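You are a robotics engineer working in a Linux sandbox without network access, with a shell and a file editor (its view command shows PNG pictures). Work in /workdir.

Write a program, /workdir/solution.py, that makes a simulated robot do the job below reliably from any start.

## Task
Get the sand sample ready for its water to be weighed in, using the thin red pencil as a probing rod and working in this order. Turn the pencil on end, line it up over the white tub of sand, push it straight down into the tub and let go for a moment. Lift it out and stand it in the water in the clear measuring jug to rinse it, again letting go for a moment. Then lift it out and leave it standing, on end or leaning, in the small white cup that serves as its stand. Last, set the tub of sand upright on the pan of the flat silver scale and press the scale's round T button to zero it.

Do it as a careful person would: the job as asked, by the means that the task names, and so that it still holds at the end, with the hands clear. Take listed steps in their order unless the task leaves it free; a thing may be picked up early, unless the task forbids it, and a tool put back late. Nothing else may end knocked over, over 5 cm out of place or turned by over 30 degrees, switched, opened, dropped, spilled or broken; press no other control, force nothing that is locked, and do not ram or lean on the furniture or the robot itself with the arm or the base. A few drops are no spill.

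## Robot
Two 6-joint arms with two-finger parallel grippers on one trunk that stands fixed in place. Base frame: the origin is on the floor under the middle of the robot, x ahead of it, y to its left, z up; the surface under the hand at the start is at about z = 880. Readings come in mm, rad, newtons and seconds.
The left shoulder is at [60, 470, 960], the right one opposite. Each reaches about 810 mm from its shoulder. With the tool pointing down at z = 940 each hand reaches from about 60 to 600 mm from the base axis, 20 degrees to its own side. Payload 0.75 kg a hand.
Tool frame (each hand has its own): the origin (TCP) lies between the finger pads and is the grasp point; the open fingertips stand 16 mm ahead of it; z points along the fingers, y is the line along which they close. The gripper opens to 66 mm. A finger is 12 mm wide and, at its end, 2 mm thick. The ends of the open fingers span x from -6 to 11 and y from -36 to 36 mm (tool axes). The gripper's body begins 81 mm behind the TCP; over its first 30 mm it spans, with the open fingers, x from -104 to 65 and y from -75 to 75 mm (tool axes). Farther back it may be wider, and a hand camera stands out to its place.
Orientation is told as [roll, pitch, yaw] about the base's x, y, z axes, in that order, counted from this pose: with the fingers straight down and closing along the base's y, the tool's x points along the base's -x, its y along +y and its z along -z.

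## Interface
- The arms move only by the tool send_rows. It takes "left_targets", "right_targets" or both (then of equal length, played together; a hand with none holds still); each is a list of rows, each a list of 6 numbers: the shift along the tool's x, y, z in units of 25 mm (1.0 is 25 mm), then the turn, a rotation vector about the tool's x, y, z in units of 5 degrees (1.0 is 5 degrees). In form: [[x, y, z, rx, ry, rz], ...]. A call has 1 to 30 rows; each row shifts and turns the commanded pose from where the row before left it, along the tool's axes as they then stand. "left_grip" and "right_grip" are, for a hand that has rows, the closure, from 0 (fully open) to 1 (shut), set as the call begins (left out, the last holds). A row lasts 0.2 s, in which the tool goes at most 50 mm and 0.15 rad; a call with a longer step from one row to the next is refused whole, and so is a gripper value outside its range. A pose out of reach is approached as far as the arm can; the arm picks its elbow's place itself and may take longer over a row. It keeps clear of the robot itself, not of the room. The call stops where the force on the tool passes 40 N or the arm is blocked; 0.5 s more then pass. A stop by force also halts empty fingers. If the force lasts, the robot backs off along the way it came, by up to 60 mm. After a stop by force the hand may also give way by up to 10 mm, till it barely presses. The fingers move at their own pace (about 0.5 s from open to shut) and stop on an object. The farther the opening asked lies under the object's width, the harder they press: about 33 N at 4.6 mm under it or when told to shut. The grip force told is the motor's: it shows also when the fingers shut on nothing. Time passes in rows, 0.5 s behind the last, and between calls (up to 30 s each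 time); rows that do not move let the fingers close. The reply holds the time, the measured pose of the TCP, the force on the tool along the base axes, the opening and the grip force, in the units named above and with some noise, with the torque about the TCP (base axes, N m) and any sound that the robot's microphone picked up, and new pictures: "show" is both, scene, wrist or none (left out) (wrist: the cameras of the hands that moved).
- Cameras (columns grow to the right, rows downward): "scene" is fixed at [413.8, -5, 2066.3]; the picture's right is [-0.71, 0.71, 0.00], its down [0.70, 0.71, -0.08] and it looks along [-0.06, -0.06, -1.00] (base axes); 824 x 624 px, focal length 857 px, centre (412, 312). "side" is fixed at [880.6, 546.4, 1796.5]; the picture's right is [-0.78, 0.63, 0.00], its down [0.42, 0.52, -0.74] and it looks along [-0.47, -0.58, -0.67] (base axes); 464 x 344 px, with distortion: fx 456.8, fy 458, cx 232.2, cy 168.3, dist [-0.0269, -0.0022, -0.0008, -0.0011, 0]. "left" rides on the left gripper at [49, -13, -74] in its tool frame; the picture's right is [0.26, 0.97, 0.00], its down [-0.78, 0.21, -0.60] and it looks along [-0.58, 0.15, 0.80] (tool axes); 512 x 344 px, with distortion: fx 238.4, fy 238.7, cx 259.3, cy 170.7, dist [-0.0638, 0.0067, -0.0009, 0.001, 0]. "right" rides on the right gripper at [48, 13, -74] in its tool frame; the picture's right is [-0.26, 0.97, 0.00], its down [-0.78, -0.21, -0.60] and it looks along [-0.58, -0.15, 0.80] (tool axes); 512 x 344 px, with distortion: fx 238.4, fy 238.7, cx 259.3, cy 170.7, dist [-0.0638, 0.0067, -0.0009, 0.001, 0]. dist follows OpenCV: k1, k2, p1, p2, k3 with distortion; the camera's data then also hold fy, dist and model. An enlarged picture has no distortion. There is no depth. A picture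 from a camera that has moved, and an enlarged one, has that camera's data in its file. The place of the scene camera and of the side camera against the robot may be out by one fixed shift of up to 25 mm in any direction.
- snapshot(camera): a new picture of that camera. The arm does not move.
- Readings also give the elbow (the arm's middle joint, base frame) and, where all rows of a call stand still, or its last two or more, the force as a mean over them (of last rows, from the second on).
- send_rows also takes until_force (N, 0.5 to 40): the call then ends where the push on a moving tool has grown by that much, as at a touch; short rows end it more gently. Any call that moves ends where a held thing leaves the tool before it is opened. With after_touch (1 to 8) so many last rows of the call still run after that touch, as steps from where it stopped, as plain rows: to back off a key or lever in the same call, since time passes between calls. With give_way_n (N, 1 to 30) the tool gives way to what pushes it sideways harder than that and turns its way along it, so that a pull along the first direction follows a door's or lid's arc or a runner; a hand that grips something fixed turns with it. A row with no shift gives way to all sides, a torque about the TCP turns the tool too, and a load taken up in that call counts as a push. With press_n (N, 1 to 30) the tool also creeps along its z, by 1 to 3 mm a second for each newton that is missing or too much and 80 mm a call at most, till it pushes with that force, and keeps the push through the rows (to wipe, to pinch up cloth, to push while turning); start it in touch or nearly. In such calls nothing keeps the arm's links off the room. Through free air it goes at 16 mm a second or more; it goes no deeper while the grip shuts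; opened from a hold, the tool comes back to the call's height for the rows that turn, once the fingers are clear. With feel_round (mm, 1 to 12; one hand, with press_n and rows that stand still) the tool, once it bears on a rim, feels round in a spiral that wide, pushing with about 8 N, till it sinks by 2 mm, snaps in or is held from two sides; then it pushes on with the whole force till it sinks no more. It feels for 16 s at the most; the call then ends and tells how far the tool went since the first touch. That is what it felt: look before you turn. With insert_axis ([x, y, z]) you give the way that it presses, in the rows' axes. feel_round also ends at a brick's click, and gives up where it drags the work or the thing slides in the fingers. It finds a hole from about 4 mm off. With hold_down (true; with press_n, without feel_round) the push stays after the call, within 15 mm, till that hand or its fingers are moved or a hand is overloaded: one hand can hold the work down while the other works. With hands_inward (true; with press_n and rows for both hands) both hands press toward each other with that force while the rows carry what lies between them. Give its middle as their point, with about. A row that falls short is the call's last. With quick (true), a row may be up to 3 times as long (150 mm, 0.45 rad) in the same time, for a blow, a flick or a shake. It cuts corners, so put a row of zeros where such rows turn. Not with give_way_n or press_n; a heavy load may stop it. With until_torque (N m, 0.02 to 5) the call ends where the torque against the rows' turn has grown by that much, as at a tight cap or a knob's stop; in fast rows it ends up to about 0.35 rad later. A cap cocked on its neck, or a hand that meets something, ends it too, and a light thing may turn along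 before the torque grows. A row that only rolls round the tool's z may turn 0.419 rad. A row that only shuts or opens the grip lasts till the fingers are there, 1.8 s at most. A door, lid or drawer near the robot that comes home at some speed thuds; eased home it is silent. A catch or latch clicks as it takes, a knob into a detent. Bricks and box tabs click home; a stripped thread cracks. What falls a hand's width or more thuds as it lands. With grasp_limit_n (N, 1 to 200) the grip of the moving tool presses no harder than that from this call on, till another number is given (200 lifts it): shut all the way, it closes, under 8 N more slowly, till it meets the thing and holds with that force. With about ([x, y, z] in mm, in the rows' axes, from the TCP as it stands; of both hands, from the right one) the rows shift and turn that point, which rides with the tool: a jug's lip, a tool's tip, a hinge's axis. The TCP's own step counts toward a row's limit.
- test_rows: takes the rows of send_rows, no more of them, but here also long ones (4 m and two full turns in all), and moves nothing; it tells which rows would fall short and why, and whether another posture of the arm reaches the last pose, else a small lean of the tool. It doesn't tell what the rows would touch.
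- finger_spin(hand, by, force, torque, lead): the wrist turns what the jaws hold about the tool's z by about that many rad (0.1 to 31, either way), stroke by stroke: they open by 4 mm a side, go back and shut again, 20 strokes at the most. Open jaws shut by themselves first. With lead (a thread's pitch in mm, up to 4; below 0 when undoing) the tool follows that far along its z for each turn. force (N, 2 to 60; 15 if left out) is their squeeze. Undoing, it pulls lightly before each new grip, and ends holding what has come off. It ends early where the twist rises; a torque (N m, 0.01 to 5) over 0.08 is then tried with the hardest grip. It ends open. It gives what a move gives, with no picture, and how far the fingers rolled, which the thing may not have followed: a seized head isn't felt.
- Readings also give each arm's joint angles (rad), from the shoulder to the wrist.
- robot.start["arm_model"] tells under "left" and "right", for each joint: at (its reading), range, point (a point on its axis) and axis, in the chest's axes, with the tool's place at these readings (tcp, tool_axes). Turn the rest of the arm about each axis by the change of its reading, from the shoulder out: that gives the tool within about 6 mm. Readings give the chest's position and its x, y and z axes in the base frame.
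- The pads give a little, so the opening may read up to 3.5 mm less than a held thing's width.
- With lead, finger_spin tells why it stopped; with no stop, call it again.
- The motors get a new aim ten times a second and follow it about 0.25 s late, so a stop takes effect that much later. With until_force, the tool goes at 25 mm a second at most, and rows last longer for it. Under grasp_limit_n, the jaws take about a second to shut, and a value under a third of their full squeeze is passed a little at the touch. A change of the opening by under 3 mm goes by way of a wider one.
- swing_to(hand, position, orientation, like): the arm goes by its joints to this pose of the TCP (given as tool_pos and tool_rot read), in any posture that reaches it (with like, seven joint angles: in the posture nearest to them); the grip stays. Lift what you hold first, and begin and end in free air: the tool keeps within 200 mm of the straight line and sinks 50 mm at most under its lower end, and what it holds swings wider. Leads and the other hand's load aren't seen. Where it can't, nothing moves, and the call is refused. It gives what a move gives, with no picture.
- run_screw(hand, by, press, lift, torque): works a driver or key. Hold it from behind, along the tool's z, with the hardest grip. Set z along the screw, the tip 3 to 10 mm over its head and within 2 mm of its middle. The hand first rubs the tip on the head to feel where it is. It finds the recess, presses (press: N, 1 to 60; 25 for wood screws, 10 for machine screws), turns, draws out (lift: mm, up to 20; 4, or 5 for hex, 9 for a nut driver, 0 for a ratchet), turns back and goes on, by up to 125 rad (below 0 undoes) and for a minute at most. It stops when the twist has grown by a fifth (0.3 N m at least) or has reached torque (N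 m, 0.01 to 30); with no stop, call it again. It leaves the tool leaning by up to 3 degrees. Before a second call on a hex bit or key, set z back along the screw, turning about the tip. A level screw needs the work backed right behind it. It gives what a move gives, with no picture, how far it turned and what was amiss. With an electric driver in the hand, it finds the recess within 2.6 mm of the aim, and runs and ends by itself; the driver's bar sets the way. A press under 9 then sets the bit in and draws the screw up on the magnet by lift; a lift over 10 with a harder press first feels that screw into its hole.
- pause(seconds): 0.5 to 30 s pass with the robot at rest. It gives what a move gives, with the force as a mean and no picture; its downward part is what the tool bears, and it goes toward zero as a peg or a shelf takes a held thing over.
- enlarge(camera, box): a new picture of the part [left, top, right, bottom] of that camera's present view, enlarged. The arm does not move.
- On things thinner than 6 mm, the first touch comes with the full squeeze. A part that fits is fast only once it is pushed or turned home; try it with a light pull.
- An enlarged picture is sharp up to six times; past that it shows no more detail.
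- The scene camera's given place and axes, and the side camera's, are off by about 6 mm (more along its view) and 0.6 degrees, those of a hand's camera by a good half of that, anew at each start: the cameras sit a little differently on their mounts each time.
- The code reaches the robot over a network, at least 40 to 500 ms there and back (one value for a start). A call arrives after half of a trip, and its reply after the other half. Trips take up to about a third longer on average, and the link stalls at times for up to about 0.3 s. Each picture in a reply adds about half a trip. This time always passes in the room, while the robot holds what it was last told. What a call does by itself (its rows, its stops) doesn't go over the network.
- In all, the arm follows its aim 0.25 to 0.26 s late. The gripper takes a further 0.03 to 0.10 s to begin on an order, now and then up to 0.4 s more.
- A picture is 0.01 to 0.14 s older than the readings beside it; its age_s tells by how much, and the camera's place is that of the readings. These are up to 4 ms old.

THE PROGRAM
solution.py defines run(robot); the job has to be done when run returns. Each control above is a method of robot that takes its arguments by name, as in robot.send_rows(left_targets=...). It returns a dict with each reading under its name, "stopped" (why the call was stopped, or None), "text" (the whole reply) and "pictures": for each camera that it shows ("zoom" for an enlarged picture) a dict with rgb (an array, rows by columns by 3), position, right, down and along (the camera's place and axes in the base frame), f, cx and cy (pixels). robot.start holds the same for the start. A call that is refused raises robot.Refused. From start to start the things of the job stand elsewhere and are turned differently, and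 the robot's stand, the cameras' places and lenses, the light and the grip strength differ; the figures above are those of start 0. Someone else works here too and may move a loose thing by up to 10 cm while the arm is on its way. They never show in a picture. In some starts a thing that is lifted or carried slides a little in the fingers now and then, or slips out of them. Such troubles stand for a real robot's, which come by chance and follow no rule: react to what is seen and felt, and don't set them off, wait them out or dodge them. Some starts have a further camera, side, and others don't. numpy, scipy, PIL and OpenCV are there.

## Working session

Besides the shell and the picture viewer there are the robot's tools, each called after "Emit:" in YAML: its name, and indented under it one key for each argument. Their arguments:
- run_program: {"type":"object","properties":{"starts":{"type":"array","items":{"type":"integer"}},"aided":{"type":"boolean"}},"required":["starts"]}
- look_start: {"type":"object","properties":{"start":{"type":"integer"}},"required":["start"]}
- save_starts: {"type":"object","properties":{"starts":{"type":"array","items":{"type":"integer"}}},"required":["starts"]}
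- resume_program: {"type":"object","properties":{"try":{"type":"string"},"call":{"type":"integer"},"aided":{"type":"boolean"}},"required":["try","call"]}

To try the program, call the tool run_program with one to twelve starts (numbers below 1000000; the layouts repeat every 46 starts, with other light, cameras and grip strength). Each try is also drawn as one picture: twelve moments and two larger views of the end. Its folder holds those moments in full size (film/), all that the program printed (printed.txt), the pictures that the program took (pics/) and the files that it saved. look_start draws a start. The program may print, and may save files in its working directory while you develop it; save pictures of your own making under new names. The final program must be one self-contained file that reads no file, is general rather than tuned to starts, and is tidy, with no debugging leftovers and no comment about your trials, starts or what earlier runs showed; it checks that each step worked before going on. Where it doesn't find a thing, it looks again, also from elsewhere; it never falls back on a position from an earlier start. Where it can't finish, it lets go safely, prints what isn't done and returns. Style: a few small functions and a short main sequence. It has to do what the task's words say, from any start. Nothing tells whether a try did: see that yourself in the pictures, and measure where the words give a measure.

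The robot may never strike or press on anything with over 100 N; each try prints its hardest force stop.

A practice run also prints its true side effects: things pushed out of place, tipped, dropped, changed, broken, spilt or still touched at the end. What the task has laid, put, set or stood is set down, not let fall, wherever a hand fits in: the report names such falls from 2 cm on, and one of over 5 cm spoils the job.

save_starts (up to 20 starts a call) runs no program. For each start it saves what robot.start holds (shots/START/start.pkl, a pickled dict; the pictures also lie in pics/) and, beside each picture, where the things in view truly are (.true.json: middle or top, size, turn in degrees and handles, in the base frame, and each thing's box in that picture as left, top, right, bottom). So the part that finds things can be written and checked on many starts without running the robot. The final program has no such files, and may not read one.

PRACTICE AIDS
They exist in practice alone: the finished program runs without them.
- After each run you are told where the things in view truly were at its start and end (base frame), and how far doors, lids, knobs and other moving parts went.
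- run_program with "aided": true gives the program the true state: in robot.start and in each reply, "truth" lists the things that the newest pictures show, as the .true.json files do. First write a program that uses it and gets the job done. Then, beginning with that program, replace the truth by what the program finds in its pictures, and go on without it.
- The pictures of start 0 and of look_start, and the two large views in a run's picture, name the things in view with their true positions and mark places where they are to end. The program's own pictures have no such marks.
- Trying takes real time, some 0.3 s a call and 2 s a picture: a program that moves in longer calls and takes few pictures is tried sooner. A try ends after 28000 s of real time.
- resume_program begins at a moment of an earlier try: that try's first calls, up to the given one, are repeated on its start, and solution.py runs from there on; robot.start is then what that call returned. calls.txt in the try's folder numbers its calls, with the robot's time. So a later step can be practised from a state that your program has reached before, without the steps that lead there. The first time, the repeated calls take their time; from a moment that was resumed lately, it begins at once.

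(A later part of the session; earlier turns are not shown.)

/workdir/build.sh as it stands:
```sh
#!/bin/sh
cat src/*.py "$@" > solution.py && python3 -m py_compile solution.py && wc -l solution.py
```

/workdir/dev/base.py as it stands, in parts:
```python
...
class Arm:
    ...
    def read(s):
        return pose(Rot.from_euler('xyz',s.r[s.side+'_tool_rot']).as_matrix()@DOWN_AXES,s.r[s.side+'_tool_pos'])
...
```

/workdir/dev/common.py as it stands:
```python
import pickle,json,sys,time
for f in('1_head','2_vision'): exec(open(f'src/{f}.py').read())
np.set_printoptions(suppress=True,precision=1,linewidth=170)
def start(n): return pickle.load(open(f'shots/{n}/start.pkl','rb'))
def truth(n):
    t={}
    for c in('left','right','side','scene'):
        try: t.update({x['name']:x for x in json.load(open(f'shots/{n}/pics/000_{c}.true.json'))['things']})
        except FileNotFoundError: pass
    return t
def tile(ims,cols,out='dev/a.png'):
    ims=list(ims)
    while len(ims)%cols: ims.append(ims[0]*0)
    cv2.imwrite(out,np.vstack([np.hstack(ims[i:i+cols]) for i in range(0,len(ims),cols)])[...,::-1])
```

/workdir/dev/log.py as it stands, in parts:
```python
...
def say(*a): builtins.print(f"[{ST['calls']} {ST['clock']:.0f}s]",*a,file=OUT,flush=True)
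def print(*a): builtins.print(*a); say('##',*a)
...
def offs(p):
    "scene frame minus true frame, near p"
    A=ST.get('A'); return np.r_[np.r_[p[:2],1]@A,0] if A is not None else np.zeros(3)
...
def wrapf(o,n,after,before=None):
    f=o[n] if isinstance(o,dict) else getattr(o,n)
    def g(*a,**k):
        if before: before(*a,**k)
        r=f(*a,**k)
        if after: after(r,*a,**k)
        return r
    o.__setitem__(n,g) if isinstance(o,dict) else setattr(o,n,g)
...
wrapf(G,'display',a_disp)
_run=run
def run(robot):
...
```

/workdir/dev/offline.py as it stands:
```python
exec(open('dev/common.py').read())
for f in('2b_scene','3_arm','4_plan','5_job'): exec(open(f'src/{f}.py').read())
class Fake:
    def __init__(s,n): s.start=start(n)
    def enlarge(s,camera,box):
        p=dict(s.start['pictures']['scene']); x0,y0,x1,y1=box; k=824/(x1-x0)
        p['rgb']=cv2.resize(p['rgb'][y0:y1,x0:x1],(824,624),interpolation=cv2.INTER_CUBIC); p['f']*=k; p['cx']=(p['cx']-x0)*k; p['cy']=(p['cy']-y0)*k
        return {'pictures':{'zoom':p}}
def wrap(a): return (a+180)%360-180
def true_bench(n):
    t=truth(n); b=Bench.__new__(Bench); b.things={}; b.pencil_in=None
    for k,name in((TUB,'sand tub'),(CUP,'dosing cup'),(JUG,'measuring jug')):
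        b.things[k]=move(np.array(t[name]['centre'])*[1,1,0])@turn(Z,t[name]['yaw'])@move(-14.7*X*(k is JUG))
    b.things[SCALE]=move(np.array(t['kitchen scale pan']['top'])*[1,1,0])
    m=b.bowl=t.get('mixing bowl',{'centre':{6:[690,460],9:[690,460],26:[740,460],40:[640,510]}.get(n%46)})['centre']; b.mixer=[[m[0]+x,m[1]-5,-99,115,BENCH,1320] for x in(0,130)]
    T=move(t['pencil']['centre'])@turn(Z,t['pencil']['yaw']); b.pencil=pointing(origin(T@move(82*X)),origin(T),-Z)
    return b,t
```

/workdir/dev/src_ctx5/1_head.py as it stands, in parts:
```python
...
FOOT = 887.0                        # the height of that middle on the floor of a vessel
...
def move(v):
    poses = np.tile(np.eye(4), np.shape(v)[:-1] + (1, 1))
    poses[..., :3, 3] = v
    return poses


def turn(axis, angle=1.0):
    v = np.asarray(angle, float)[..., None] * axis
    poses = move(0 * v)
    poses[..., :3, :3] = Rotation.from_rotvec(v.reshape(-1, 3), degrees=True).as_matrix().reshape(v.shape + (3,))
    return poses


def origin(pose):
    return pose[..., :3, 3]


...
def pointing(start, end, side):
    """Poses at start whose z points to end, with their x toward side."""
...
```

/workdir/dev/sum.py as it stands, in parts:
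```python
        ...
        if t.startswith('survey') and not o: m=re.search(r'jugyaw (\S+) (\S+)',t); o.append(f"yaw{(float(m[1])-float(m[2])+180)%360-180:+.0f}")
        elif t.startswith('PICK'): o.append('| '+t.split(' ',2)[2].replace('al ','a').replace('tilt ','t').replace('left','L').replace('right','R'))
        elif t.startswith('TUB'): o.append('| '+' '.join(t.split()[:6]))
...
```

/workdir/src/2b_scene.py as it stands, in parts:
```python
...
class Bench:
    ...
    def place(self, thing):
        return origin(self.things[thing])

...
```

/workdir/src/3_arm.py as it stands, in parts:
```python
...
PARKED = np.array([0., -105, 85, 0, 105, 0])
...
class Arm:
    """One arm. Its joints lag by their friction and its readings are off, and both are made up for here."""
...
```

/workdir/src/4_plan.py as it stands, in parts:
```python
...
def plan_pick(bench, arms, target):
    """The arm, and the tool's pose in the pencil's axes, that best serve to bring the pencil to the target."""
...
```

```bash
cd /workdir; cat > dev/o9.py <<'E'
exec(open('dev/offline.py').read())
def state(b,v,az,lean,d):
    P=move(b.place(v)+FOOT*Z)@turn(Z,az)@move(d*X)@turn(Y,lean); b.pencil,b.pencil_in=pointing(origin(P),origin(P@move(Z)),-Z),v
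def first(b,arms,targets):
    for t in targets:
        try: plan_pick(b,arms,t); return t.name[0]
        except Trouble: pass
    return '.'
for n in eval(sys.argv[1]):
    b,t=true_bench(n); f=Fake(n); arms=[Arm(f,s) for s in('left','right')]; t0=time.time(); out=[]
    for a in arms: a.q=PARKED
    for v,lean,d,ts in ((JUG,35,-41,(CUP,JUG,TUB)),(TUB,34,0,(JUG,TUB)),(TUB,48,-44,(JUG,TUB)),(CUP,24,-10,(JUG,TUB)))[:int(sys.argv[2])]:
        s=''
        for az in range(0,360,45): state(b,v,az,lean,d); s+=first(b,arms,ts)
        out.append(f'{v.name}{lean} {s}')
    print(n,b.place(JUG)[:2].round(),*out,f'{time.time()-t0:.0f}s',flush=True)
E
(python3 dev/o9.py "range(0,46,6)" 4 > dev/o1a.txt &  python3 dev/o9.py "range(3,46,6)" 4 > dev/o1b.txt; wait); cat dev/o1a.txt dev/o1b.txt
```

```text
0 [519. 165.] jug35 cc....cc tub34 jjjjjjjj tub48 jjjjjjjj cup24 jjjjjjjj 20s
6 [585. 290.] jug35 cc....cc tub34 jjjjjjjt tub48 jjjjjjtt cup24 jjjjjjjt 24s
12 [675. 161.] jug35 ........ tub34 tjjjjjtt tub48 tjjjjttt cup24 jjjjjjjj 23s
18 [620. 240.] jug35 .......c tub34 jjjjjjtt tub48 jjjjjjtt cup24 jjjjjjjj 26s
24 [685. 169.] jug35 ........ tub34 jjjjjjtt tub48 jjjjjjtt cup24 jjjjjjjj 19s
30 [502.  98.] jug35 c.....cc tub34 jjjjjjjj tub48 jjjjjjjj cup24 jjjjjjjj 26s
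36 [550. 223.] jug35 cc....cc tub34 jjjjjjjj tub48 jjjjjjjt cup24 jjjjjjjj 34s
42 [567. 228.] jug35 c......c tub34 jjjjjjjj tub48 jjjjjjtt cup24 jjjjjjjj 21s
3 [597. 253.] jug35 c......c tub34 jjjjjjjj tub48 jjjjjjjt cup24 jjjjjjjj 27s
9 [679. 219.] jug35 ........ tub34 jjjjjjjj tub48 jjjjjjjj cup24 jjjjjjjj 18s
15 [519. 226.] jug35 cc...ccc tub34 jjjjjjjj tub48 jjjjjjjj cup24 jjjjjjjj 18s
21 [661. 151.] jug35 ........ tub34 jjjjjjtt tub48 jjjjjjtt cup24 jjjjjjjj 18s
27 [561. 152.] jug35 c.....cc tub34 jjjjjjjj tub48 jjjjjjtt cup24 jttjjjjj 22s
33 [542. 187.] jug35 cc....cc tub34 jjjjjjjj tub48 jjjjjjjj cup24 t.jjjjjj 26s
39 [611. 176.] jug35 .......c tub34 jjjjjjtt tub48 jjjjjjtt cup24 jjjjjjjj 28s
45 [639.  88.] jug35 ........ tub34 jjjjjjjj tub48 jjjjjjjj cup24 jjjjjjjj 22s
```

```bash
cd /workdir
python3 - <<'E'
s=open('dev/log.py').read()
s=s.replace("_run=run","""wrapf(G,'find_mixer',lambda r,v:ST.update(mixer=r))
wrapf(G,'get_ready',lambda r,b,a:say('mixer err',(np.array(b.mixer[0][:2])-offs(np.array(b.mixer[0][:3]))[:2]-TR['mixing bowl']['centre'][:2]) if b.mixer and 'mixing bowl' in TR else b.mixer))
_run=run""")
open('dev/log.py','w').write(s)
s=open('dev/sum.py').read()
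s=s.replace("        elif t.startswith('PICK')","        elif t.startswith('mixer err'): o.append('mx'+re.sub(r'\\s+',' ',t[10:40]))\n        elif t.startswith('PICK')")
open('dev/sum.py','w').write(s)
E
LC_ALL=C ./build.sh dev/log.py
```

```text
1193 solution.py
```

Emit:
run_program:
  starts: [23,24,25,26,27,28,29,31,32,33,34,35]
  aided: true

```text
start 23: the program ran to its end; ended at 392 s after 197 calls; force stops 0; side effects: none; picture: runs/027_start23/film.png
truly, at the start (base frame, mm): pencil middle [275.0, 329.0, 884.0], turned 72.0 degrees; sand tub middle [316.0, 33.0, 923.0], turned 16.0 degrees; measuring jug middle [617.0, 267.0, 952.0], turned -176.0 degrees; dosing cup middle [563.0, 126.0, 923.0], turned 89.0 degrees; kitchen scale pan top [628.0, -39.0, 898.0], turned -90.0 degrees; kitchen scale tare button middle [523.0, -104.0, 899.0], slid to -0.0 (shut 0.0, open 2.0); mixer switch middle [566.0, 510.0, 1157.0], turned to -60.0 degrees (shut -60.0, open 60.0); gauging trowel middle [330.0, -705.0, 908.0], turned -90.0 degrees; belt start button middle [554.0, -506.0, 943.0], slid to -0.0 (shut 0.0, open 4.0); belt stop button middle [554.0, -572.0, 943.0], slid to -0.0 (shut 0.0, open 4.0); belt direction switch middle [617.0, -506.0, 944.0], turned to -35.0 degrees (shut -35.0, open 35.0); mixer paddle middle [640.0, 510.0, 977.0], turned to -0.0 degrees (shut 0.0, open 360.0); belt speed switch middle [617.0, -572.0, 944.0], turned to -35.0 degrees (shut -35.0, open 35.0); mixing bowl middle [640.0, 510.0, 965.0], turned -90.0 degrees; marker pen middle [330.0, -139.0, 889.0], turned -90.0 degrees; mixer head middle [725.0, 510.0, 1180.0], slid to 0.0 (shut 0.0, open 170.0)
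truly, at the end (base frame, mm): pencil middle [542.0, 121.0, 959.0], turned 8.0 degrees; sand tub middle [621.0, -51.0, 941.0], turned 8.0 degrees; measuring jug middle [617.0, 267.0, 952.0], turned -176.0 degrees; dosing cup middle [564.0, 126.0, 923.0], turned 89.0 degrees; kitchen scale pan top [628.0, -39.0, 898.0], turned -90.0 degrees; kitchen scale tare button middle [523.0, -104.0, 899.0], slid to -0.0 (shut 0.0, open 2.0); mixer switch middle [566.0, 510.0, 1157.0], turned to -60.0 degrees (shut -60.0, open 60.0); gauging trowel middle [330.0, -705.0, 908.0], turned -90.0 degrees; belt start button middle [554.0, -506.0, 943.0], slid to -0.0 (shut 0.0, open 4.0); belt stop button middle [554.0, -572.0, 943.0], slid to -0.0 (shut 0.0, open 4.0); belt direction switch middle [617.0, -506.0, 944.0], turned to -35.0 degrees (shut -35.0, open 35.0); mixer paddle middle [640.0, 510.0, 977.0], turned to -0.0 degrees (shut 0.0, open 360.0); belt speed switch middle [617.0, -572.0, 944.0], turned to -35.0 degrees (shut -35.0, open 35.0); mixing bowl middle [640.0, 510.0, 965.0], turned -90.0 degrees; marker pen middle [330.0, -139.0, 889.0], turned -90.0 degrees; mixer head middle [725.0, 510.0, 1180.0], slid to 0.0 (shut 0.0, open 170.0)
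truly, parts that move: kitchen scale tare button slides from 0 (shut) to 2 (open) mm: -0 at the start, -0 to 1.9 on the way, -0 at the end; mixer switch turns from -60 (shut) to 60 (open) degrees: -60 at the start, -60 to -60 on the way, -60 at the end; belt start button slides from 0 (shut) to 4 (open) mm: -0 at the start, -0 to -0 on the way, -0 at the end; belt stop button slides from 0 (shut) to 4 (open) mm: -0 at the start, -0 to -0 on the way, -0 at the end; belt direction switch turns from -35 (shut) to 35 (open) degrees: -35 at the start, -35 to -35 on the way, -35 at the end; mixer paddle turns from 0 (shut) to 360 (open) degrees: -0 at the start, -0 to -0 on the way, -0 at the end; belt speed switch turns from -35 (shut) to 35 (open) degrees: -35 at the start, -35 to -35 on the way, -35 at the end; mixer head slides from 0 (shut) to 170 (open) mm: 0 at the start, 0 to 0 on the way, 0 at the end
Done: finding the things
Done: probing the sand
Done: rinsing the pencil
Done: standing the pencil in its cup
Done: setting the tub on the scale
Done: zeroing the scale

start 24: the program ran to its end; ended at 464 s after 227 calls; force stops 0; side effects: none; picture: runs/027_start24/film.png
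truly, at the start (base frame, mm): pencil middle [385.0, 75.0, 884.0], turned 165.0 degrees; sand tub middle [303.0, -67.0, 923.0], turned 128.0 degrees; measuring jug middle [700.0, 168.0, 952.0], turned -3.0 degrees; dosing cup middle [536.0, 107.0, 923.0], turned 34.0 degrees; kitchen scale pan top [628.0, -155.0, 898.0], turned -90.0 degrees; kitchen scale tare button middle [523.0, -220.0, 899.0], slid to -0.0 (shut 0.0, open 2.0); mixer switch middle [566.0, 460.0, 1157.0], turned to -60.0 degrees (shut -60.0, open 60.0); gauging trowel middle [330.0, -755.0, 908.0], turned -90.0 degrees; belt start button middle [554.0, -556.0, 943.0], slid to -0.0 (shut 0.0, open 4.0); marker pen middle [330.0, -255.0, 889.0], turned -90.0 degrees; belt stop button middle [554.0, -622.0, 943.0], slid to -0.0 (shut 0.0, open 4.0); mixer paddle middle [640.0, 460.0, 977.0], turned to -0.0 degrees (shut 0.0, open 360.0); belt direction switch middle [617.0, -556.0, 944.0], turned to -35.0 degrees (shut -35.0, open 35.0); mixing bowl middle [640.0, 460.0, 965.0], turned -90.0 degrees; belt speed switch middle [617.0, -622.0, 944.0], turned to -35.0 degrees (shut -35.0, open 35.0); mixer head middle [725.0, 460.0, 1180.0], slid to 0.0 (shut 0.0, open 170.0)
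truly, at the end (base frame, mm): pencil middle [514.0, 105.0, 959.0], turned 5.0 degrees; sand tub middle [660.0, -154.0, 941.0], turned 91.0 degrees; measuring jug middle [700.0, 169.0, 952.0], turned -3.0 degrees; dosing cup middle [536.0, 107.0, 923.0], turned 35.0 degrees; kitchen scale pan top [628.0, -155.0, 898.0], turned -90.0 degrees; kitchen scale tare button middle [523.0, -220.0, 899.0], slid to -0.0 (shut 0.0, open 2.0); mixer switch middle [566.0, 460.0, 1157.0], turned to -60.0 degrees (shut -60.0, open 60.0); gauging trowel middle [330.0, -755.0, 908.0], turned -90.0 degrees; marker pen middle [330.0, -255.0, 889.0], turned -90.0 degrees; belt start button middle [554.0, -556.0, 943.0], slid to -0.0 (shut 0.0, open 4.0); belt stop button middle [554.0, -622.0, 943.0], slid to -0.0 (shut 0.0, open 4.0); belt direction switch middle [617.0, -556.0, 944.0], turned to -35.0 degrees (shut -35.0, open 35.0); mixer paddle middle [640.0, 460.0, 977.0], turned to -0.0 degrees (shut 0.0, open 360.0); mixing bowl middle [640.0, 460.0, 965.0], turned -90.0 degrees; belt speed switch middle [617.0, -622.0, 944.0], turned to -35.0 degrees (shut -35.0, open 35.0); mixer head middle [725.0, 460.0, 1180.0], slid to 0.0 (shut 0.0, open 170.0)
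truly, parts that move: kitchen scale tare button slides from 0 (shut) to 2 (open) mm: -0 at the start, -0 to 2 on the way, -0 at the end; mixer switch turns from -60 (shut) to 60 (open) degrees: -60 at the start, -60 to -60 on the way, -60 at the end; belt start button slides from 0 (shut) to 4 (open) mm: -0 at the start, -0 to -0 on the way, -0 at the end; belt stop button slides from 0 (shut) to 4 (open) mm: -0 at the start, -0 to -0 on the way, -0 at the end; mixer paddle turns from 0 (shut) to 360 (open) degrees: -0 at the start, -0 to -0 on the way, -0 at the end; belt direction switch turns from -35 (shut) to 35 (open) degrees: -35 at the start, -35 to -35 on the way, -35 at the end; belt speed switch turns from -35 (shut) to 35 (open) degrees: -35 at the start, -35 to -35 on the way, -35 at the end; mixer head slides from 0 (shut) to 170 (open) mm: 0 at the start, 0 to 0 on the way, 0 at the end
Done: finding the things
Done: probing the sand
Done: rinsing the pencil
Done: standing the pencil in its cup
While setting the tub on the scale: the right arm stopped: stopped in row 1 (right hand): the held thing left the tool; the commanded pose is now the measured one
Done: setting the tub on the scale
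Done: zeroing the scale

start 25: the program ran to its end; ended at 366 s after 192 calls; force stops 0; side effects: none; picture: runs/027_start25/film.png
truly, at the start (base frame, mm): pencil middle [295.0, 211.0, 884.0], turned 139.0 degrees; sand tub middle [306.0, -107.0, 923.0], turned -2.0 degrees; measuring jug middle [578.0, 203.0, 952.0], turned -153.0 degrees; dosing cup middle [537.0, 48.0, 923.0], turned 121.0 degrees; kitchen scale pan top [595.0, -180.0, 898.0], turned -90.0 degrees; kitchen scale tare button middle [490.0, -245.0, 899.0], slid to -0.0 (shut 0.0, open 2.0); mixer switch middle [566.0, 410.0, 1157.0], turned to -60.0 degrees (shut -60.0, open 60.0); marker pen middle [297.0, -280.0, 889.0], turned -90.0 degrees; belt start button middle [554.0, -606.0, 943.0], slid to -0.0 (shut 0.0, open 4.0); gauging trowel middle [330.0, -805.0, 908.0], turned -90.0 degrees; belt stop button middle [554.0, -672.0, 943.0], slid to -0.0 (shut 0.0, open 4.0); mixer paddle middle [640.0, 410.0, 977.0], turned to -0.0 degrees (shut 0.0, open 360.0); mixing bowl middle [640.0, 410.0, 965.0], turned -90.0 degrees; belt direction switch middle [617.0, -606.0, 944.0], turned to -35.0 degrees (shut -35.0, open 35.0); mixer head middle [725.0, 410.0, 1180.0], slid to 0.0 (shut 0.0, open 170.0); belt speed switch middle [617.0, -672.0, 944.0], turned to -35.0 degrees (shut -35.0, open 35.0)
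truly, at the end (base frame, mm): pencil middle [515.0, 50.0, 959.0], turned -7.0 degrees; sand tub middle [605.0, -175.0, 941.0], turned -13.0 degrees; measuring jug middle [578.0, 203.0, 952.0], turned -153.0 degrees; dosing cup middle [537.0, 48.0, 923.0], turned 121.0 degrees; kitchen scale pan top [595.0, -180.0, 898.0], turned -90.0 degrees; kitchen scale tare button middle [490.0, -245.0, 899.0], slid to -0.0 (shut 0.0, open 2.0); mixer switch middle [566.0, 410.0, 1157.0], turned to -60.0 degrees (shut -60.0, open 60.0); marker pen middle [297.0, -280.0, 889.0], turned -90.0 degrees; belt start button middle [554.0, -606.0, 943.0], slid to -0.0 (shut 0.0, open 4.0); gauging trowel middle [330.0, -805.0, 908.0], turned -90.0 degrees; belt stop button middle [554.0, -672.0, 943.0], slid to -0.0 (shut 0.0, open 4.0); mixer paddle middle [640.0, 410.0, 977.0], turned to -0.0 degrees (shut 0.0, open 360.0); belt direction switch middle [617.0, -606.0, 944.0], turned to -35.0 degrees (shut -35.0, open 35.0); mixing bowl middle [640.0, 410.0, 965.0], turned -90.0 degrees; belt speed switch middle [617.0, -672.0, 944.0], turned to -35.0 degrees (shut -35.0, open 35.0)
truly, parts that move: kitchen scale tare button slides from 0 (shut) to 2 (open) mm: -0 at the start, -0 to 2 on the way, -0 at the end; mixer switch turns from -60 (shut) to 60 (open) degrees: -60 at the start, -60 to -60 on the way, -60 at the end; belt start button slides from 0 (shut) to 4 (open) mm: -0 at the start, -0 to -0 on the way, -0 at the end; belt stop button slides from 0 (shut) to 4 (open) mm: -0 at the start, -0 to -0 on the way, -0 at the end; mixer paddle turns from 0 (shut) to 360 (open) degrees: -0 at the start, -0 to -0 on the way, -0 at the end; belt direction switch turns from -35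 (shut) to 35 (open) degrees: -35 at the start, -35 to -35 on the way, -35 at the end; mixer head slides from 0 (shut) to 170 (open) mm: 0 at the start, 0 to 0 on the way, 0 at the end; belt speed switch turns from -35 (shut) to 35 (open) degrees: -35 at the start, -35 to -35 on the way, -35 at the end
Done: finding the things
Done: probing the sand
Done: rinsing the pencil
Done: standing the pencil in its cup
Done: setting the tub on the scale
Done: zeroing the scale

start 26: the program ran to its end; ended at 437 s after 196 calls; force stops 0; side effects: none; picture: runs/027_start26/film.png
truly, at the start (base frame, mm): pencil middle [383.0, 186.0, 884.0], turned 69.0 degrees; sand tub middle [392.0, -69.0, 923.0], turned 92.0 degrees; measuring jug middle [683.0, 214.0, 952.0], turned 42.0 degrees; dosing cup middle [521.0, 80.0, 923.0], turned -90.0 degrees; kitchen scale pan top [659.0, -130.0, 898.0], turned -90.0 degrees; kitchen scale tare button middle [554.0, -195.0, 899.0], slid to -0.0 (shut 0.0, open 2.0); gauging trowel middle [430.0, -755.0, 908.0], turned -90.0 degrees; mixer switch middle [666.0, 460.0, 1157.0], turned to -60.0 degrees (shut -60.0, open 60.0); marker pen middle [361.0, -230.0, 889.0], turned -90.0 degrees; belt start button middle [654.0, -556.0, 943.0], slid to -0.0 (shut 0.0, open 4.0); belt stop button middle [654.0, -622.0, 943.0], slid to -0.0 (shut 0.0, open 4.0)
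truly, at the end (base frame, mm): pencil middle [522.0, 103.0, 959.0], turned -82.0 degrees; sand tub middle [646.0, -138.0, 941.0], turned 95.0 degrees; measuring jug middle [683.0, 214.0, 952.0], turned 42.0 degrees; dosing cup middle [523.0, 81.0, 923.0], turned -90.0 degrees; kitchen scale pan top [659.0, -130.0, 898.0], turned -90.0 degrees; kitchen scale tare button middle [554.0, -195.0, 899.0], slid to -0.0 (shut 0.0, open 2.0); gauging trowel middle [430.0, -755.0, 908.0], turned -90.0 degrees; marker pen middle [361.0, -230.0, 889.0], turned -90.0 degrees; mixer switch middle [666.0, 460.0, 1157.0], turned to -60.0 degrees (shut -60.0, open 60.0); belt start button middle [654.0, -556.0, 943.0], slid to -0.0 (shut 0.0, open 4.0)
truly, parts that move: kitchen scale tare button slides from 0 (shut) to 2 (open) mm: -0 at the start, -0 to 2 on the way, -0 at the end; mixer switch turns from -60 (shut) to 60 (open) degrees: -60 at the start, -60 to -60 on the way, -60 at the end; belt start button slides from 0 (shut) to 4 (open) mm: -0 at the start, -0 to -0 on the way, -0 at the end; belt stop button slides from 0 (shut) to 4 (open) mm: -0 at the start, -0 to -0 on the way, -0 at the end; mixer paddle turns from 0 (shut) to 360 (open) degrees: -0 at the start, -0 to -0 on the way, -0 at the end; mixer head slides from 0 (shut) to 170 (open) mm: 0 at the start, 0 to 0 on the way, 0 at the end; top tool chest drawer slides from 0 (shut) to 375 (open) mm: 0 at the start, 0 to 0 on the way, 0 at the end; second tool chest drawer slides from 0 (shut) to 375 (open) mm: 0 at the start, 0 to 0 on the way, 0 at the end
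Done: finding the things
While probing the sand: the pencil is no longer where it was
Done: probing the sand
Done: rinsing the pencil
Done: standing the pencil in its cup
Done: setting the tub on the scale
Done: zeroing the scale

start 27: the program ran to its end; ended at 417 s after 202 calls; force stops 0; side effects: none; picture: runs/027_start27/film.png
truly, at the start (base frame, mm): pencil middle [332.0, 113.0, 884.0], turned -117.0 degrees; sand tub middle [365.0, -55.0, 923.0], turned -180.0 degrees; measuring jug middle [576.0, 151.0, 952.0], turned -3.0 degrees; dosing cup middle [545.0, 29.0, 923.0], turned -162.0 degrees; kitchen scale pan top [594.0, -130.0, 898.0], turned -90.0 degrees; kitchen scale tare button middle [489.0, -195.0, 899.0], slid to -0.0 (shut 0.0, open 2.0); mixer switch middle [566.0, 460.0, 1157.0], turned to -60.0 degrees (shut -60.0, open 60.0); gauging trowel middle [330.0, -755.0, 908.0], turned -90.0 degrees; belt start button middle [554.0, -556.0, 943.0], slid to -0.0 (shut 0.0, open 4.0); marker pen middle [296.0, -230.0, 889.0], turned -90.0 degrees; belt stop button middle [554.0, -622.0, 943.0], slid to -0.0 (shut 0.0, open 4.0); mixer paddle middle [640.0, 460.0, 977.0], turned to -0.0 degrees (shut 0.0, open 360.0); belt direction switch middle [617.0, -556.0, 944.0], turned to -35.0 degrees (shut -35.0, open 35.0); mixing bowl middle [640.0, 460.0, 965.0], turned -90.0 degrees; belt speed switch middle [617.0, -622.0, 944.0], turned to -35.0 degrees (shut -35.0, open 35.0); mixer head middle [725.0, 460.0, 1180.0], slid to 0.0 (shut 0.0, open 170.0)
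truly, at the end (base frame, mm): pencil middle [523.0, 32.0, 959.0], turned -7.0 degrees; sand tub middle [602.0, -126.0, 941.0], turned 173.0 degrees; measuring jug middle [576.0, 152.0, 952.0], turned -3.0 degrees; dosing cup middle [544.0, 28.0, 923.0], turned -162.0 degrees; kitchen scale pan top [594.0, -130.0, 898.0], turned -90.0 degrees; kitchen scale tare button middle [489.0, -195.0, 899.0], slid to -0.0 (shut 0.0, open 2.0); gauging trowel middle [330.0, -755.0, 908.0], turned -90.0 degrees; belt start button middle [554.0, -556.0, 943.0], slid to -0.0 (shut 0.0, open 4.0); marker pen middle [296.0, -230.0, 889.0], turned -90.0 degrees; belt stop button middle [554.0, -622.0, 943.0], slid to -0.0 (shut 0.0, open 4.0); belt direction switch middle [617.0, -556.0, 944.0], turned to -35.0 degrees (shut -35.0, open 35.0); mixer paddle middle [640.0, 460.0, 977.0], turned to -0.0 degrees (shut 0.0, open 360.0); mixing bowl middle [640.0, 460.0, 965.0], turned -90.0 degrees; belt speed switch middle [617.0, -622.0, 944.0], turned to -35.0 degrees (shut -35.0, open 35.0); mixer head middle [725.0, 460.0, 1180.0], slid to 0.0 (shut 0.0, open 170.0)
truly, parts that move: kitchen scale tare button slides from 0 (shut) to 2 (open) mm: -0 at the start, -0 to 2 on the way, -0 at the end; mixer switch turns from -60 (shut) to 60 (open) degrees: -60 at the start, -60 to -60 on the way, -60 at the end; belt start button slides from 0 (shut) to 4 (open) mm: -0 at the start, -0 to -0 on the way, -0 at the end; belt stop button slides from 0 (shut) to 4 (open) mm: -0 at the start, -0 to -0 on the way, -0 at the end; mixer paddle turns from 0 (shut) to 360 (open) degrees: -0 at the start, -0 to -0 on the way, -0 at the end; belt direction switch turns from -35 (shut) to 35 (open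) degrees: -35 at the start, -35 to -35 on the way, -35 at the end; belt speed switch turns from -35 (shut) to 35 (open) degrees: -35 at the start, -35 to -35 on the way, -35 at the end; mixer head slides from 0 (shut) to 170 (open) mm: 0 at the start, 0 to 0 on the way, 0 at the end
Done: finding the things
Done: probing the sand
Done: rinsing the pencil
Done: standing the pencil in its cup
Done: setting the tub on the scale
Done: zeroing the scale

start 28: the program ran to its end; ended at 439 s after 200 calls; force stops 0; side effects: none; picture: runs/027_start28/film.png
truly, at the start (base frame, mm): pencil middle [315.0, 191.0, 884.0], turned 92.0 degrees; sand tub middle [419.0, 25.0, 923.0], turned -36.0 degrees; measuring jug middle [684.0, 170.0, 952.0], turned -63.0 degrees; dosing cup middle [538.0, 167.0, 923.0], turned -78.0 degrees; kitchen scale pan top [678.0, -92.0, 898.0], turned -90.0 degrees; kitchen scale tare button middle [573.0, -157.0, 899.0], slid to -0.0 (shut 0.0, open 2.0); mixer switch middle [616.0, 460.0, 1157.0], turned to -60.0 degrees (shut -60.0, open 60.0); gauging trowel middle [380.0, -755.0, 908.0], turned -90.0 degrees; belt start button middle [604.0, -556.0, 943.0], slid to -0.0 (shut 0.0, open 4.0); marker pen middle [380.0, -192.0, 889.0], turned -90.0 degrees; belt stop button middle [604.0, -622.0, 943.0], slid to -0.0 (shut 0.0, open 4.0); mixer paddle middle [690.0, 460.0, 977.0], turned to -0.0 degrees (shut 0.0, open 360.0); belt direction switch middle [667.0, -556.0, 944.0], turned to -35.0 degrees (shut -35.0, open 35.0); mixing bowl middle [690.0, 460.0, 965.0], turned -90.0 degrees
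truly, at the end (base frame, mm): pencil middle [518.0, 157.0, 959.0], turned 29.0 degrees; sand tub middle [661.0, -109.0, 941.0], turned -39.0 degrees; measuring jug middle [684.0, 170.0, 952.0], turned -63.0 degrees; dosing cup middle [537.0, 167.0, 923.0], turned -78.0 degrees; kitchen scale pan top [678.0, -92.0, 898.0], turned -90.0 degrees; kitchen scale tare button middle [573.0, -157.0, 899.0], slid to -0.0 (shut 0.0, open 2.0); mixer switch middle [616.0, 460.0, 1157.0], turned to -60.0 degrees (shut -60.0, open 60.0); gauging trowel middle [380.0, -755.0, 908.0], turned -90.0 degrees; belt start button middle [604.0, -556.0, 943.0], slid to -0.0 (shut 0.0, open 4.0); marker pen middle [380.0, -192.0, 889.0], turned -90.0 degrees; belt stop button middle [604.0, -622.0, 943.0], slid to -0.0 (shut 0.0, open 4.0); belt direction switch middle [667.0, -556.0, 944.0], turned to -35.0 degrees (shut -35.0, open 35.0)
truly, parts that move: kitchen scale tare button slides from 0 (shut) to 2 (open) mm: -0 at the start, -0 to 2 on the way, -0 at the end; mixer switch turns from -60 (shut) to 60 (open) degrees: -60 at the start, -60 to -60 on the way, -60 at the end; belt start button slides from 0 (shut) to 4 (open) mm: -0 at the start, -0 to -0 on the way, -0 at the end; belt stop button slides from 0 (shut) to 4 (open) mm: -0 at the start, -0 to -0 on the way, -0 at the end; mixer paddle turns from 0 (shut) to 360 (open) degrees: -0 at the start, -0 to -0 on the way, -0 at the end; belt direction switch turns from -35 (shut) to 35 (open) degrees: -35 at the start, -35 to -35 on the way, -35 at the end; mixer head slides from 0 (shut) to 170 (open) mm: 0 at the start, 0 to 0 on the way, 0 at the end; top tool chest drawer slides from 0 (shut) to 375 (open) mm: 0 at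 the start, 0 to 0 on the way, 0 at the end
Done: finding the things
Done: probing the sand
Done: rinsing the pencil
Done: standing the pencil in its cup
Done: setting the tub on the scale
Done: zeroing the scale

start 29: the program ran to its end; ended at 415 s after 186 calls; force stops 0; side effects: none; picture: runs/027_start29/film.png
truly, at the start (base frame, mm): pencil middle [324.0, 209.0, 884.0], turned -77.0 degrees; sand tub middle [391.0, -66.0, 923.0], turned -95.0 degrees; measuring jug middle [636.0, 222.0, 952.0], turned -88.0 degrees; dosing cup middle [584.0, 48.0, 923.0], turned -125.0 degrees; kitchen scale pan top [607.0, -130.0, 898.0], turned -90.0 degrees; kitchen scale tare button middle [502.0, -195.0, 899.0], slid to -0.0 (shut 0.0, open 2.0); mixer switch middle [616.0, 460.0, 1157.0], turned to -60.0 degrees (shut -60.0, open 60.0); gauging trowel middle [380.0, -755.0, 908.0], turned -90.0 degrees; marker pen middle [309.0, -230.0, 889.0], turned -90.0 degrees; belt start button middle [604.0, -556.0, 943.0], slid to -0.0 (shut 0.0, open 4.0); belt stop button middle [604.0, -622.0, 943.0], slid to -0.0 (shut 0.0, open 4.0); mixer paddle middle [690.0, 460.0, 977.0], turned to -0.0 degrees (shut 0.0, open 360.0); belt direction switch middle [667.0, -556.0, 944.0], turned to -35.0 degrees (shut -35.0, open 35.0); mixing bowl middle [690.0, 460.0, 965.0], turned -90.0 degrees
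truly, at the end (base frame, mm): pencil middle [563.0, 47.0, 959.0], turned 2.0 degrees; sand tub middle [613.0, -125.0, 941.0], turned -101.0 degrees; measuring jug middle [636.0, 222.0, 952.0], turned -88.0 degrees; dosing cup middle [585.0, 47.0, 923.0], turned -125.0 degrees; kitchen scale pan top [607.0, -130.0, 898.0], turned -90.0 degrees; kitchen scale tare button middle [502.0, -195.0, 899.0], slid to -0.0 (shut 0.0, open 2.0); mixer switch middle [616.0, 460.0, 1157.0], turned to -60.0 degrees (shut -60.0, open 60.0); gauging trowel middle [380.0, -755.0, 908.0], turned -90.0 degrees; marker pen middle [309.0, -230.0, 889.0], turned -90.0 degrees; belt start button middle [604.0, -556.0, 943.0], slid to -0.0 (shut 0.0, open 4.0); belt stop button middle [604.0, -622.0, 943.0], slid to -0.0 (shut 0.0, open 4.0)
truly, parts that move: kitchen scale tare button slides from 0 (shut) to 2 (open) mm: -0 at the start, -0 to 2 on the way, -0 at the end; mixer switch turns from -60 (shut) to 60 (open) degrees: -60 at the start, -60 to -60 on the way, -60 at the end; belt start button slides from 0 (shut) to 4 (open) mm: -0 at the start, -0 to -0 on the way, -0 at the end; belt stop button slides from 0 (shut) to 4 (open) mm: -0 at the start, -0 to -0 on the way, -0 at the end; mixer paddle turns from 0 (shut) to 360 (open) degrees: -0 at the start, -0 to -0 on the way, -0 at the end; belt direction switch turns from -35 (shut) to 35 (open) degrees: -35 at the start, -35 to -35 on the way, -35 at the end; mixer head slides from 0 (shut) to 170 (open) mm: 0 at the start, 0 to 0 on the way, 0 at the end; top tool chest drawer slides from 0 (shut) to 375 (open) mm: 0 at the start, 0 to 0 on the way, 0 at the end
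Done: finding the things
Done: probing the sand
Done: rinsing the pencil
Done: standing the pencil in its cup
Done: setting the tub on the scale
Done: zeroing the scale

start 31: the program ran to its end; ended at 407 s after 191 calls; force stops 0; side effects: none; picture: runs/027_start31/film.png
truly, at the start (base frame, mm): pencil middle [308.0, 242.0, 884.0], turned 120.0 degrees; sand tub middle [355.0, -35.0, 923.0], turned -97.0 degrees; measuring jug middle [588.0, 203.0, 952.0], turned -124.0 degrees; dosing cup middle [498.0, 41.0, 923.0], turned 170.0 degrees; kitchen scale pan top [566.0, -130.0, 898.0], turned -90.0 degrees; kitchen scale tare button middle [461.0, -195.0, 899.0], slid to -0.0 (shut 0.0, open 2.0); mixer switch middle [566.0, 460.0, 1157.0], turned to -60.0 degrees (shut -60.0, open 60.0); belt start button middle [554.0, -556.0, 943.0], slid to -0.0 (shut 0.0, open 4.0); gauging trowel middle [330.0, -755.0, 908.0], turned -90.0 degrees; marker pen middle [268.0, -230.0, 889.0], turned -90.0 degrees; belt stop button middle [554.0, -622.0, 943.0], slid to -0.0 (shut 0.0, open 4.0); mixer paddle middle [640.0, 460.0, 977.0], turned to -0.0 degrees (shut 0.0, open 360.0); belt direction switch middle [617.0, -556.0, 944.0], turned to -35.0 degrees (shut -35.0, open 35.0); mixing bowl middle [640.0, 460.0, 965.0], turned -90.0 degrees; belt speed switch middle [617.0, -622.0, 944.0], turned to -35.0 degrees (shut -35.0, open 35.0); mixer head middle [725.0, 460.0, 1180.0], slid to 0.0 (shut 0.0, open 170.0)
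truly, at the end (base frame, mm): pencil middle [477.0, 43.0, 959.0], turned -5.0 degrees; sand tub middle [574.0, -122.0, 941.0], turned -107.0 degrees; measuring jug middle [588.0, 203.0, 952.0], turned -124.0 degrees; dosing cup middle [499.0, 40.0, 923.0], turned 170.0 degrees; kitchen scale pan top [566.0, -130.0, 898.0], turned -90.0 degrees; kitchen scale tare button middle [461.0, -195.0, 899.0], slid to -0.0 (shut 0.0, open 2.0); mixer switch middle [566.0, 460.0, 1157.0], turned to -60.0 degrees (shut -60.0, open 60.0); gauging trowel middle [330.0, -755.0, 908.0], turned -90.0 degrees; marker pen middle [268.0, -230.0, 889.0], turned -90.0 degrees; belt start button middle [554.0, -556.0, 943.0], slid to -0.0 (shut 0.0, open 4.0); belt stop button middle [554.0, -622.0, 943.0], slid to -0.0 (shut 0.0, open 4.0); mixer paddle middle [640.0, 460.0, 977.0], turned to -0.0 degrees (shut 0.0, open 360.0); belt direction switch middle [617.0, -556.0, 944.0], turned to -35.0 degrees (shut -35.0, open 35.0); mixing bowl middle [640.0, 460.0, 965.0], turned -90.0 degrees; belt speed switch middle [617.0, -622.0, 944.0], turned to -35.0 degrees (shut -35.0, open 35.0); mixer head middle [725.0, 460.0, 1180.0], slid to 0.0 (shut 0.0, open 170.0)
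truly, parts that move: kitchen scale tare button slides from 0 (shut) to 2 (open) mm: -0 at the start, -0 to 2 on the way, -0 at the end; mixer switch turns from -60 (shut) to 60 (open) degrees: -60 at the start, -60 to -60 on the way, -60 at the end; belt start button slides from 0 (shut) to 4 (open) mm: -0 at the start, -0 to -0 on the way, -0 at the end; belt stop button slides from 0 (shut) to 4 (open) mm: -0 at the start, -0 to -0 on the way, -0 at the end; mixer paddle turns from 0 (shut) to 360 (open) degrees: -0 at the start, -0 to -0 on the way, -0 at the end; belt direction switch turns from -35 (shut) to 35 (open) degrees: -35 at the start, -35 to -35 on the way, -35 at the end; belt speed switch turns from -35 (shut) to 35 (open) degrees: -35 at the start, -35 to -35 on the way, -35 at the end; mixer head slides from 0 (shut) to 170 (open) mm: 0 at the start, 0 to 0 on the way, 0 at the end
Done: finding the things
Done: probing the sand
Done: rinsing the pencil
Done: standing the pencil in its cup
Done: setting the tub on the scale
Done: zeroing the scale

start 32: the program ran to its end; ended at 409 s after 192 calls; force stops 0; side effects: none; picture: runs/027_start32/film.png
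truly, at the start (base frame, mm): pencil middle [310.0, 161.0, 884.0], turned -88.0 degrees; sand tub middle [330.0, -76.0, 923.0], turned 90.0 degrees; measuring jug middle [565.0, 223.0, 952.0], turned -109.0 degrees; dosing cup middle [508.0, 34.0, 923.0], turned 88.0 degrees; kitchen scale pan top [543.0, -130.0, 898.0], turned -90.0 degrees; kitchen scale tare button middle [438.0, -195.0, 899.0], slid to -0.0 (shut 0.0, open 2.0); mixer switch middle [566.0, 460.0, 1157.0], turned to -60.0 degrees (shut -60.0, open 60.0); belt start button middle [554.0, -556.0, 943.0], slid to -0.0 (shut 0.0, open 4.0); gauging trowel middle [330.0, -755.0, 908.0], turned -90.0 degrees; marker pen middle [245.0, -230.0, 889.0], turned -90.0 degrees; belt stop button middle [554.0, -622.0, 943.0], slid to -0.0 (shut 0.0, open 4.0); mixer paddle middle [640.0, 460.0, 977.0], turned to -0.0 degrees (shut 0.0, open 360.0); belt direction switch middle [617.0, -556.0, 944.0], turned to -35.0 degrees (shut -35.0, open 35.0); mixing bowl middle [640.0, 460.0, 965.0], turned -90.0 degrees; belt speed switch middle [617.0, -622.0, 944.0], turned to -35.0 degrees (shut -35.0, open 35.0); mixer head middle [725.0, 460.0, 1180.0], slid to 0.0 (shut 0.0, open 170.0)
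truly, at the end (base frame, mm): pencil middle [487.0, 36.0, 959.0], turned -9.0 degrees; sand tub middle [552.0, -132.0, 941.0], turned 86.0 degrees; measuring jug middle [565.0, 223.0, 952.0], turned -109.0 degrees; dosing cup middle [508.0, 34.0, 923.0], turned 88.0 degrees; kitchen scale pan top [543.0, -130.0, 898.0], turned -90.0 degrees; kitchen scale tare button middle [438.0, -195.0, 899.0], slid to -0.0 (shut 0.0, open 2.0); mixer switch middle [566.0, 460.0, 1157.0], turned to -60.0 degrees (shut -60.0, open 60.0); gauging trowel middle [330.0, -755.0, 908.0], turned -90.0 degrees; marker pen middle [245.0, -230.0, 889.0], turned -90.0 degrees; belt start button middle [554.0, -556.0, 943.0], slid to -0.0 (shut 0.0, open 4.0); belt stop button middle [554.0, -622.0, 943.0], slid to -0.0 (shut 0.0, open 4.0); mixer paddle middle [640.0, 460.0, 977.0], turned to -0.0 degrees (shut 0.0, open 360.0); belt direction switch middle [617.0, -556.0, 944.0], turned to -35.0 degrees (shut -35.0, open 35.0); mixing bowl middle [640.0, 460.0, 965.0], turned -90.0 degrees; belt speed switch middle [617.0, -622.0, 944.0], turned to -35.0 degrees (shut -35.0, open 35.0); mixer head middle [725.0, 460.0, 1180.0], slid to 0.0 (shut 0.0, open 170.0)
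truly, parts that move: kitchen scale tare button slides from 0 (shut) to 2 (open) mm: -0 at the start, -0 to 2 on the way, -0 at the end; mixer switch turns from -60 (shut) to 60 (open) degrees: -60 at the start, -60 to -60 on the way, -60 at the end; belt start button slides from 0 (shut) to 4 (open) mm: -0 at the start, -0 to -0 on the way, -0 at the end; belt stop button slides from 0 (shut) to 4 (open) mm: -0 at the start, -0 to -0 on the way, -0 at the end; mixer paddle turns from 0 (shut) to 360 (open) degrees: -0 at the start, -0 to -0 on the way, -0 at the end; belt direction switch turns from -35 (shut) to 35 (open) degrees: -35 at the start, -35 to -35 on the way, -35 at the end; belt speed switch turns from -35 (shut) to 35 (open) degrees: -35 at the start, -35 to -35 on the way, -35 at the end; mixer head slides from 0 (shut) to 170 (open) mm: 0 at the start, 0 to 0 on the way, 0 at the end
Done: finding the things
Done: probing the sand
Done: rinsing the pencil
Done: standing the pencil in its cup
Done: setting the tub on the scale
Done: zeroing the scale

start 33: the program ran to its end; ended at 361 s after 189 calls; force stops 0; side effects: none; picture: runs/027_start33/film.png
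truly, at the start (base frame, mm): pencil middle [368.0, 183.0, 884.0], turned 88.0 degrees; sand tub middle [373.0, -108.0, 923.0], turned -5.0 degrees; measuring jug middle [538.0, 201.0, 952.0], turned 104.0 degrees; dosing cup middle [634.0, 8.0, 923.0], turned 14.0 degrees; kitchen scale pan top [626.0, -180.0, 898.0], turned -90.0 degrees; kitchen scale tare button middle [521.0, -245.0, 899.0], slid to -0.0 (shut 0.0, open 2.0); mixer switch middle [616.0, 410.0, 1157.0], turned to -60.0 degrees (shut -60.0, open 60.0); marker pen middle [328.0, -280.0, 889.0], turned -90.0 degrees; gauging trowel middle [380.0, -805.0, 908.0], turned -90.0 degrees; belt start button middle [604.0, -606.0, 943.0], slid to -0.0 (shut 0.0, open 4.0); belt stop button middle [604.0, -672.0, 943.0], slid to -0.0 (shut 0.0, open 4.0); mixer paddle middle [690.0, 410.0, 977.0], turned to -0.0 degrees (shut 0.0, open 360.0); belt direction switch middle [667.0, -606.0, 944.0], turned to -35.0 degrees (shut -35.0, open 35.0); mixing bowl middle [690.0, 410.0, 965.0], turned -90.0 degrees
truly, at the end (base frame, mm): pencil middle [613.0, 13.0, 959.0], turned -18.0 degrees; sand tub middle [634.0, -173.0, 941.0], turned -2.0 degrees; measuring jug middle [538.0, 201.0, 952.0], turned 104.0 degrees; dosing cup middle [635.0, 8.0, 923.0], turned 14.0 degrees; kitchen scale pan top [626.0, -180.0, 898.0], turned -90.0 degrees; kitchen scale tare button middle [521.0, -245.0, 899.0], slid to -0.0 (shut 0.0, open 2.0); marker pen middle [328.0, -280.0, 889.0], turned -90.0 degrees; mixer switch middle [616.0, 410.0, 1157.0], turned to -60.0 degrees (shut -60.0, open 60.0); gauging trowel middle [380.0, -805.0, 908.0], turned -90.0 degrees; belt start button middle [604.0, -606.0, 943.0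], slid to -0.0 (shut 0.0, open 4.0); belt stop button middle [604.0, -672.0, 943.0], slid to -0.0 (shut 0.0, open 4.0)
truly, parts that move: kitchen scale tare button slides from 0 (shut) to 2 (open) mm: -0 at the start, -0 to 2 on the way, -0 at the end; mixer switch turns from -60 (shut) to 60 (open) degrees: -60 at the start, -60 to -60 on the way, -60 at the end; belt start button slides from 0 (shut) to 4 (open) mm: -0 at the start, -0 to -0 on the way, -0 at the end; belt stop button slides from 0 (shut) to 4 (open) mm: -0 at the start, -0 to -0 on the way, -0 at the end; mixer paddle turns from 0 (shut) to 360 (open) degrees: -0 at the start, -0 to -0 on the way, -0 at the end; belt direction switch turns from -35 (shut) to 35 (open) degrees: -35 at the start, -35 to -35 on the way, -35 at the end; mixer head slides from 0 (shut) to 170 (open) mm: 0 at the start, 0 to 0 on the way, 0 at the end; top tool chest drawer slides from 0 (shut) to 375 (open) mm: 0 at the start, 0 to 0 on the way, 0 at the end
Done: finding the things
Done: probing the sand
Done: rinsing the pencil
Done: standing the pencil in its cup
Done: setting the tub on the scale
Done: zeroing the scale

start 34: the program ran to its end; ended at 385 s after 191 calls; force stops 0; side effects: none; picture: runs/027_start34/film.png
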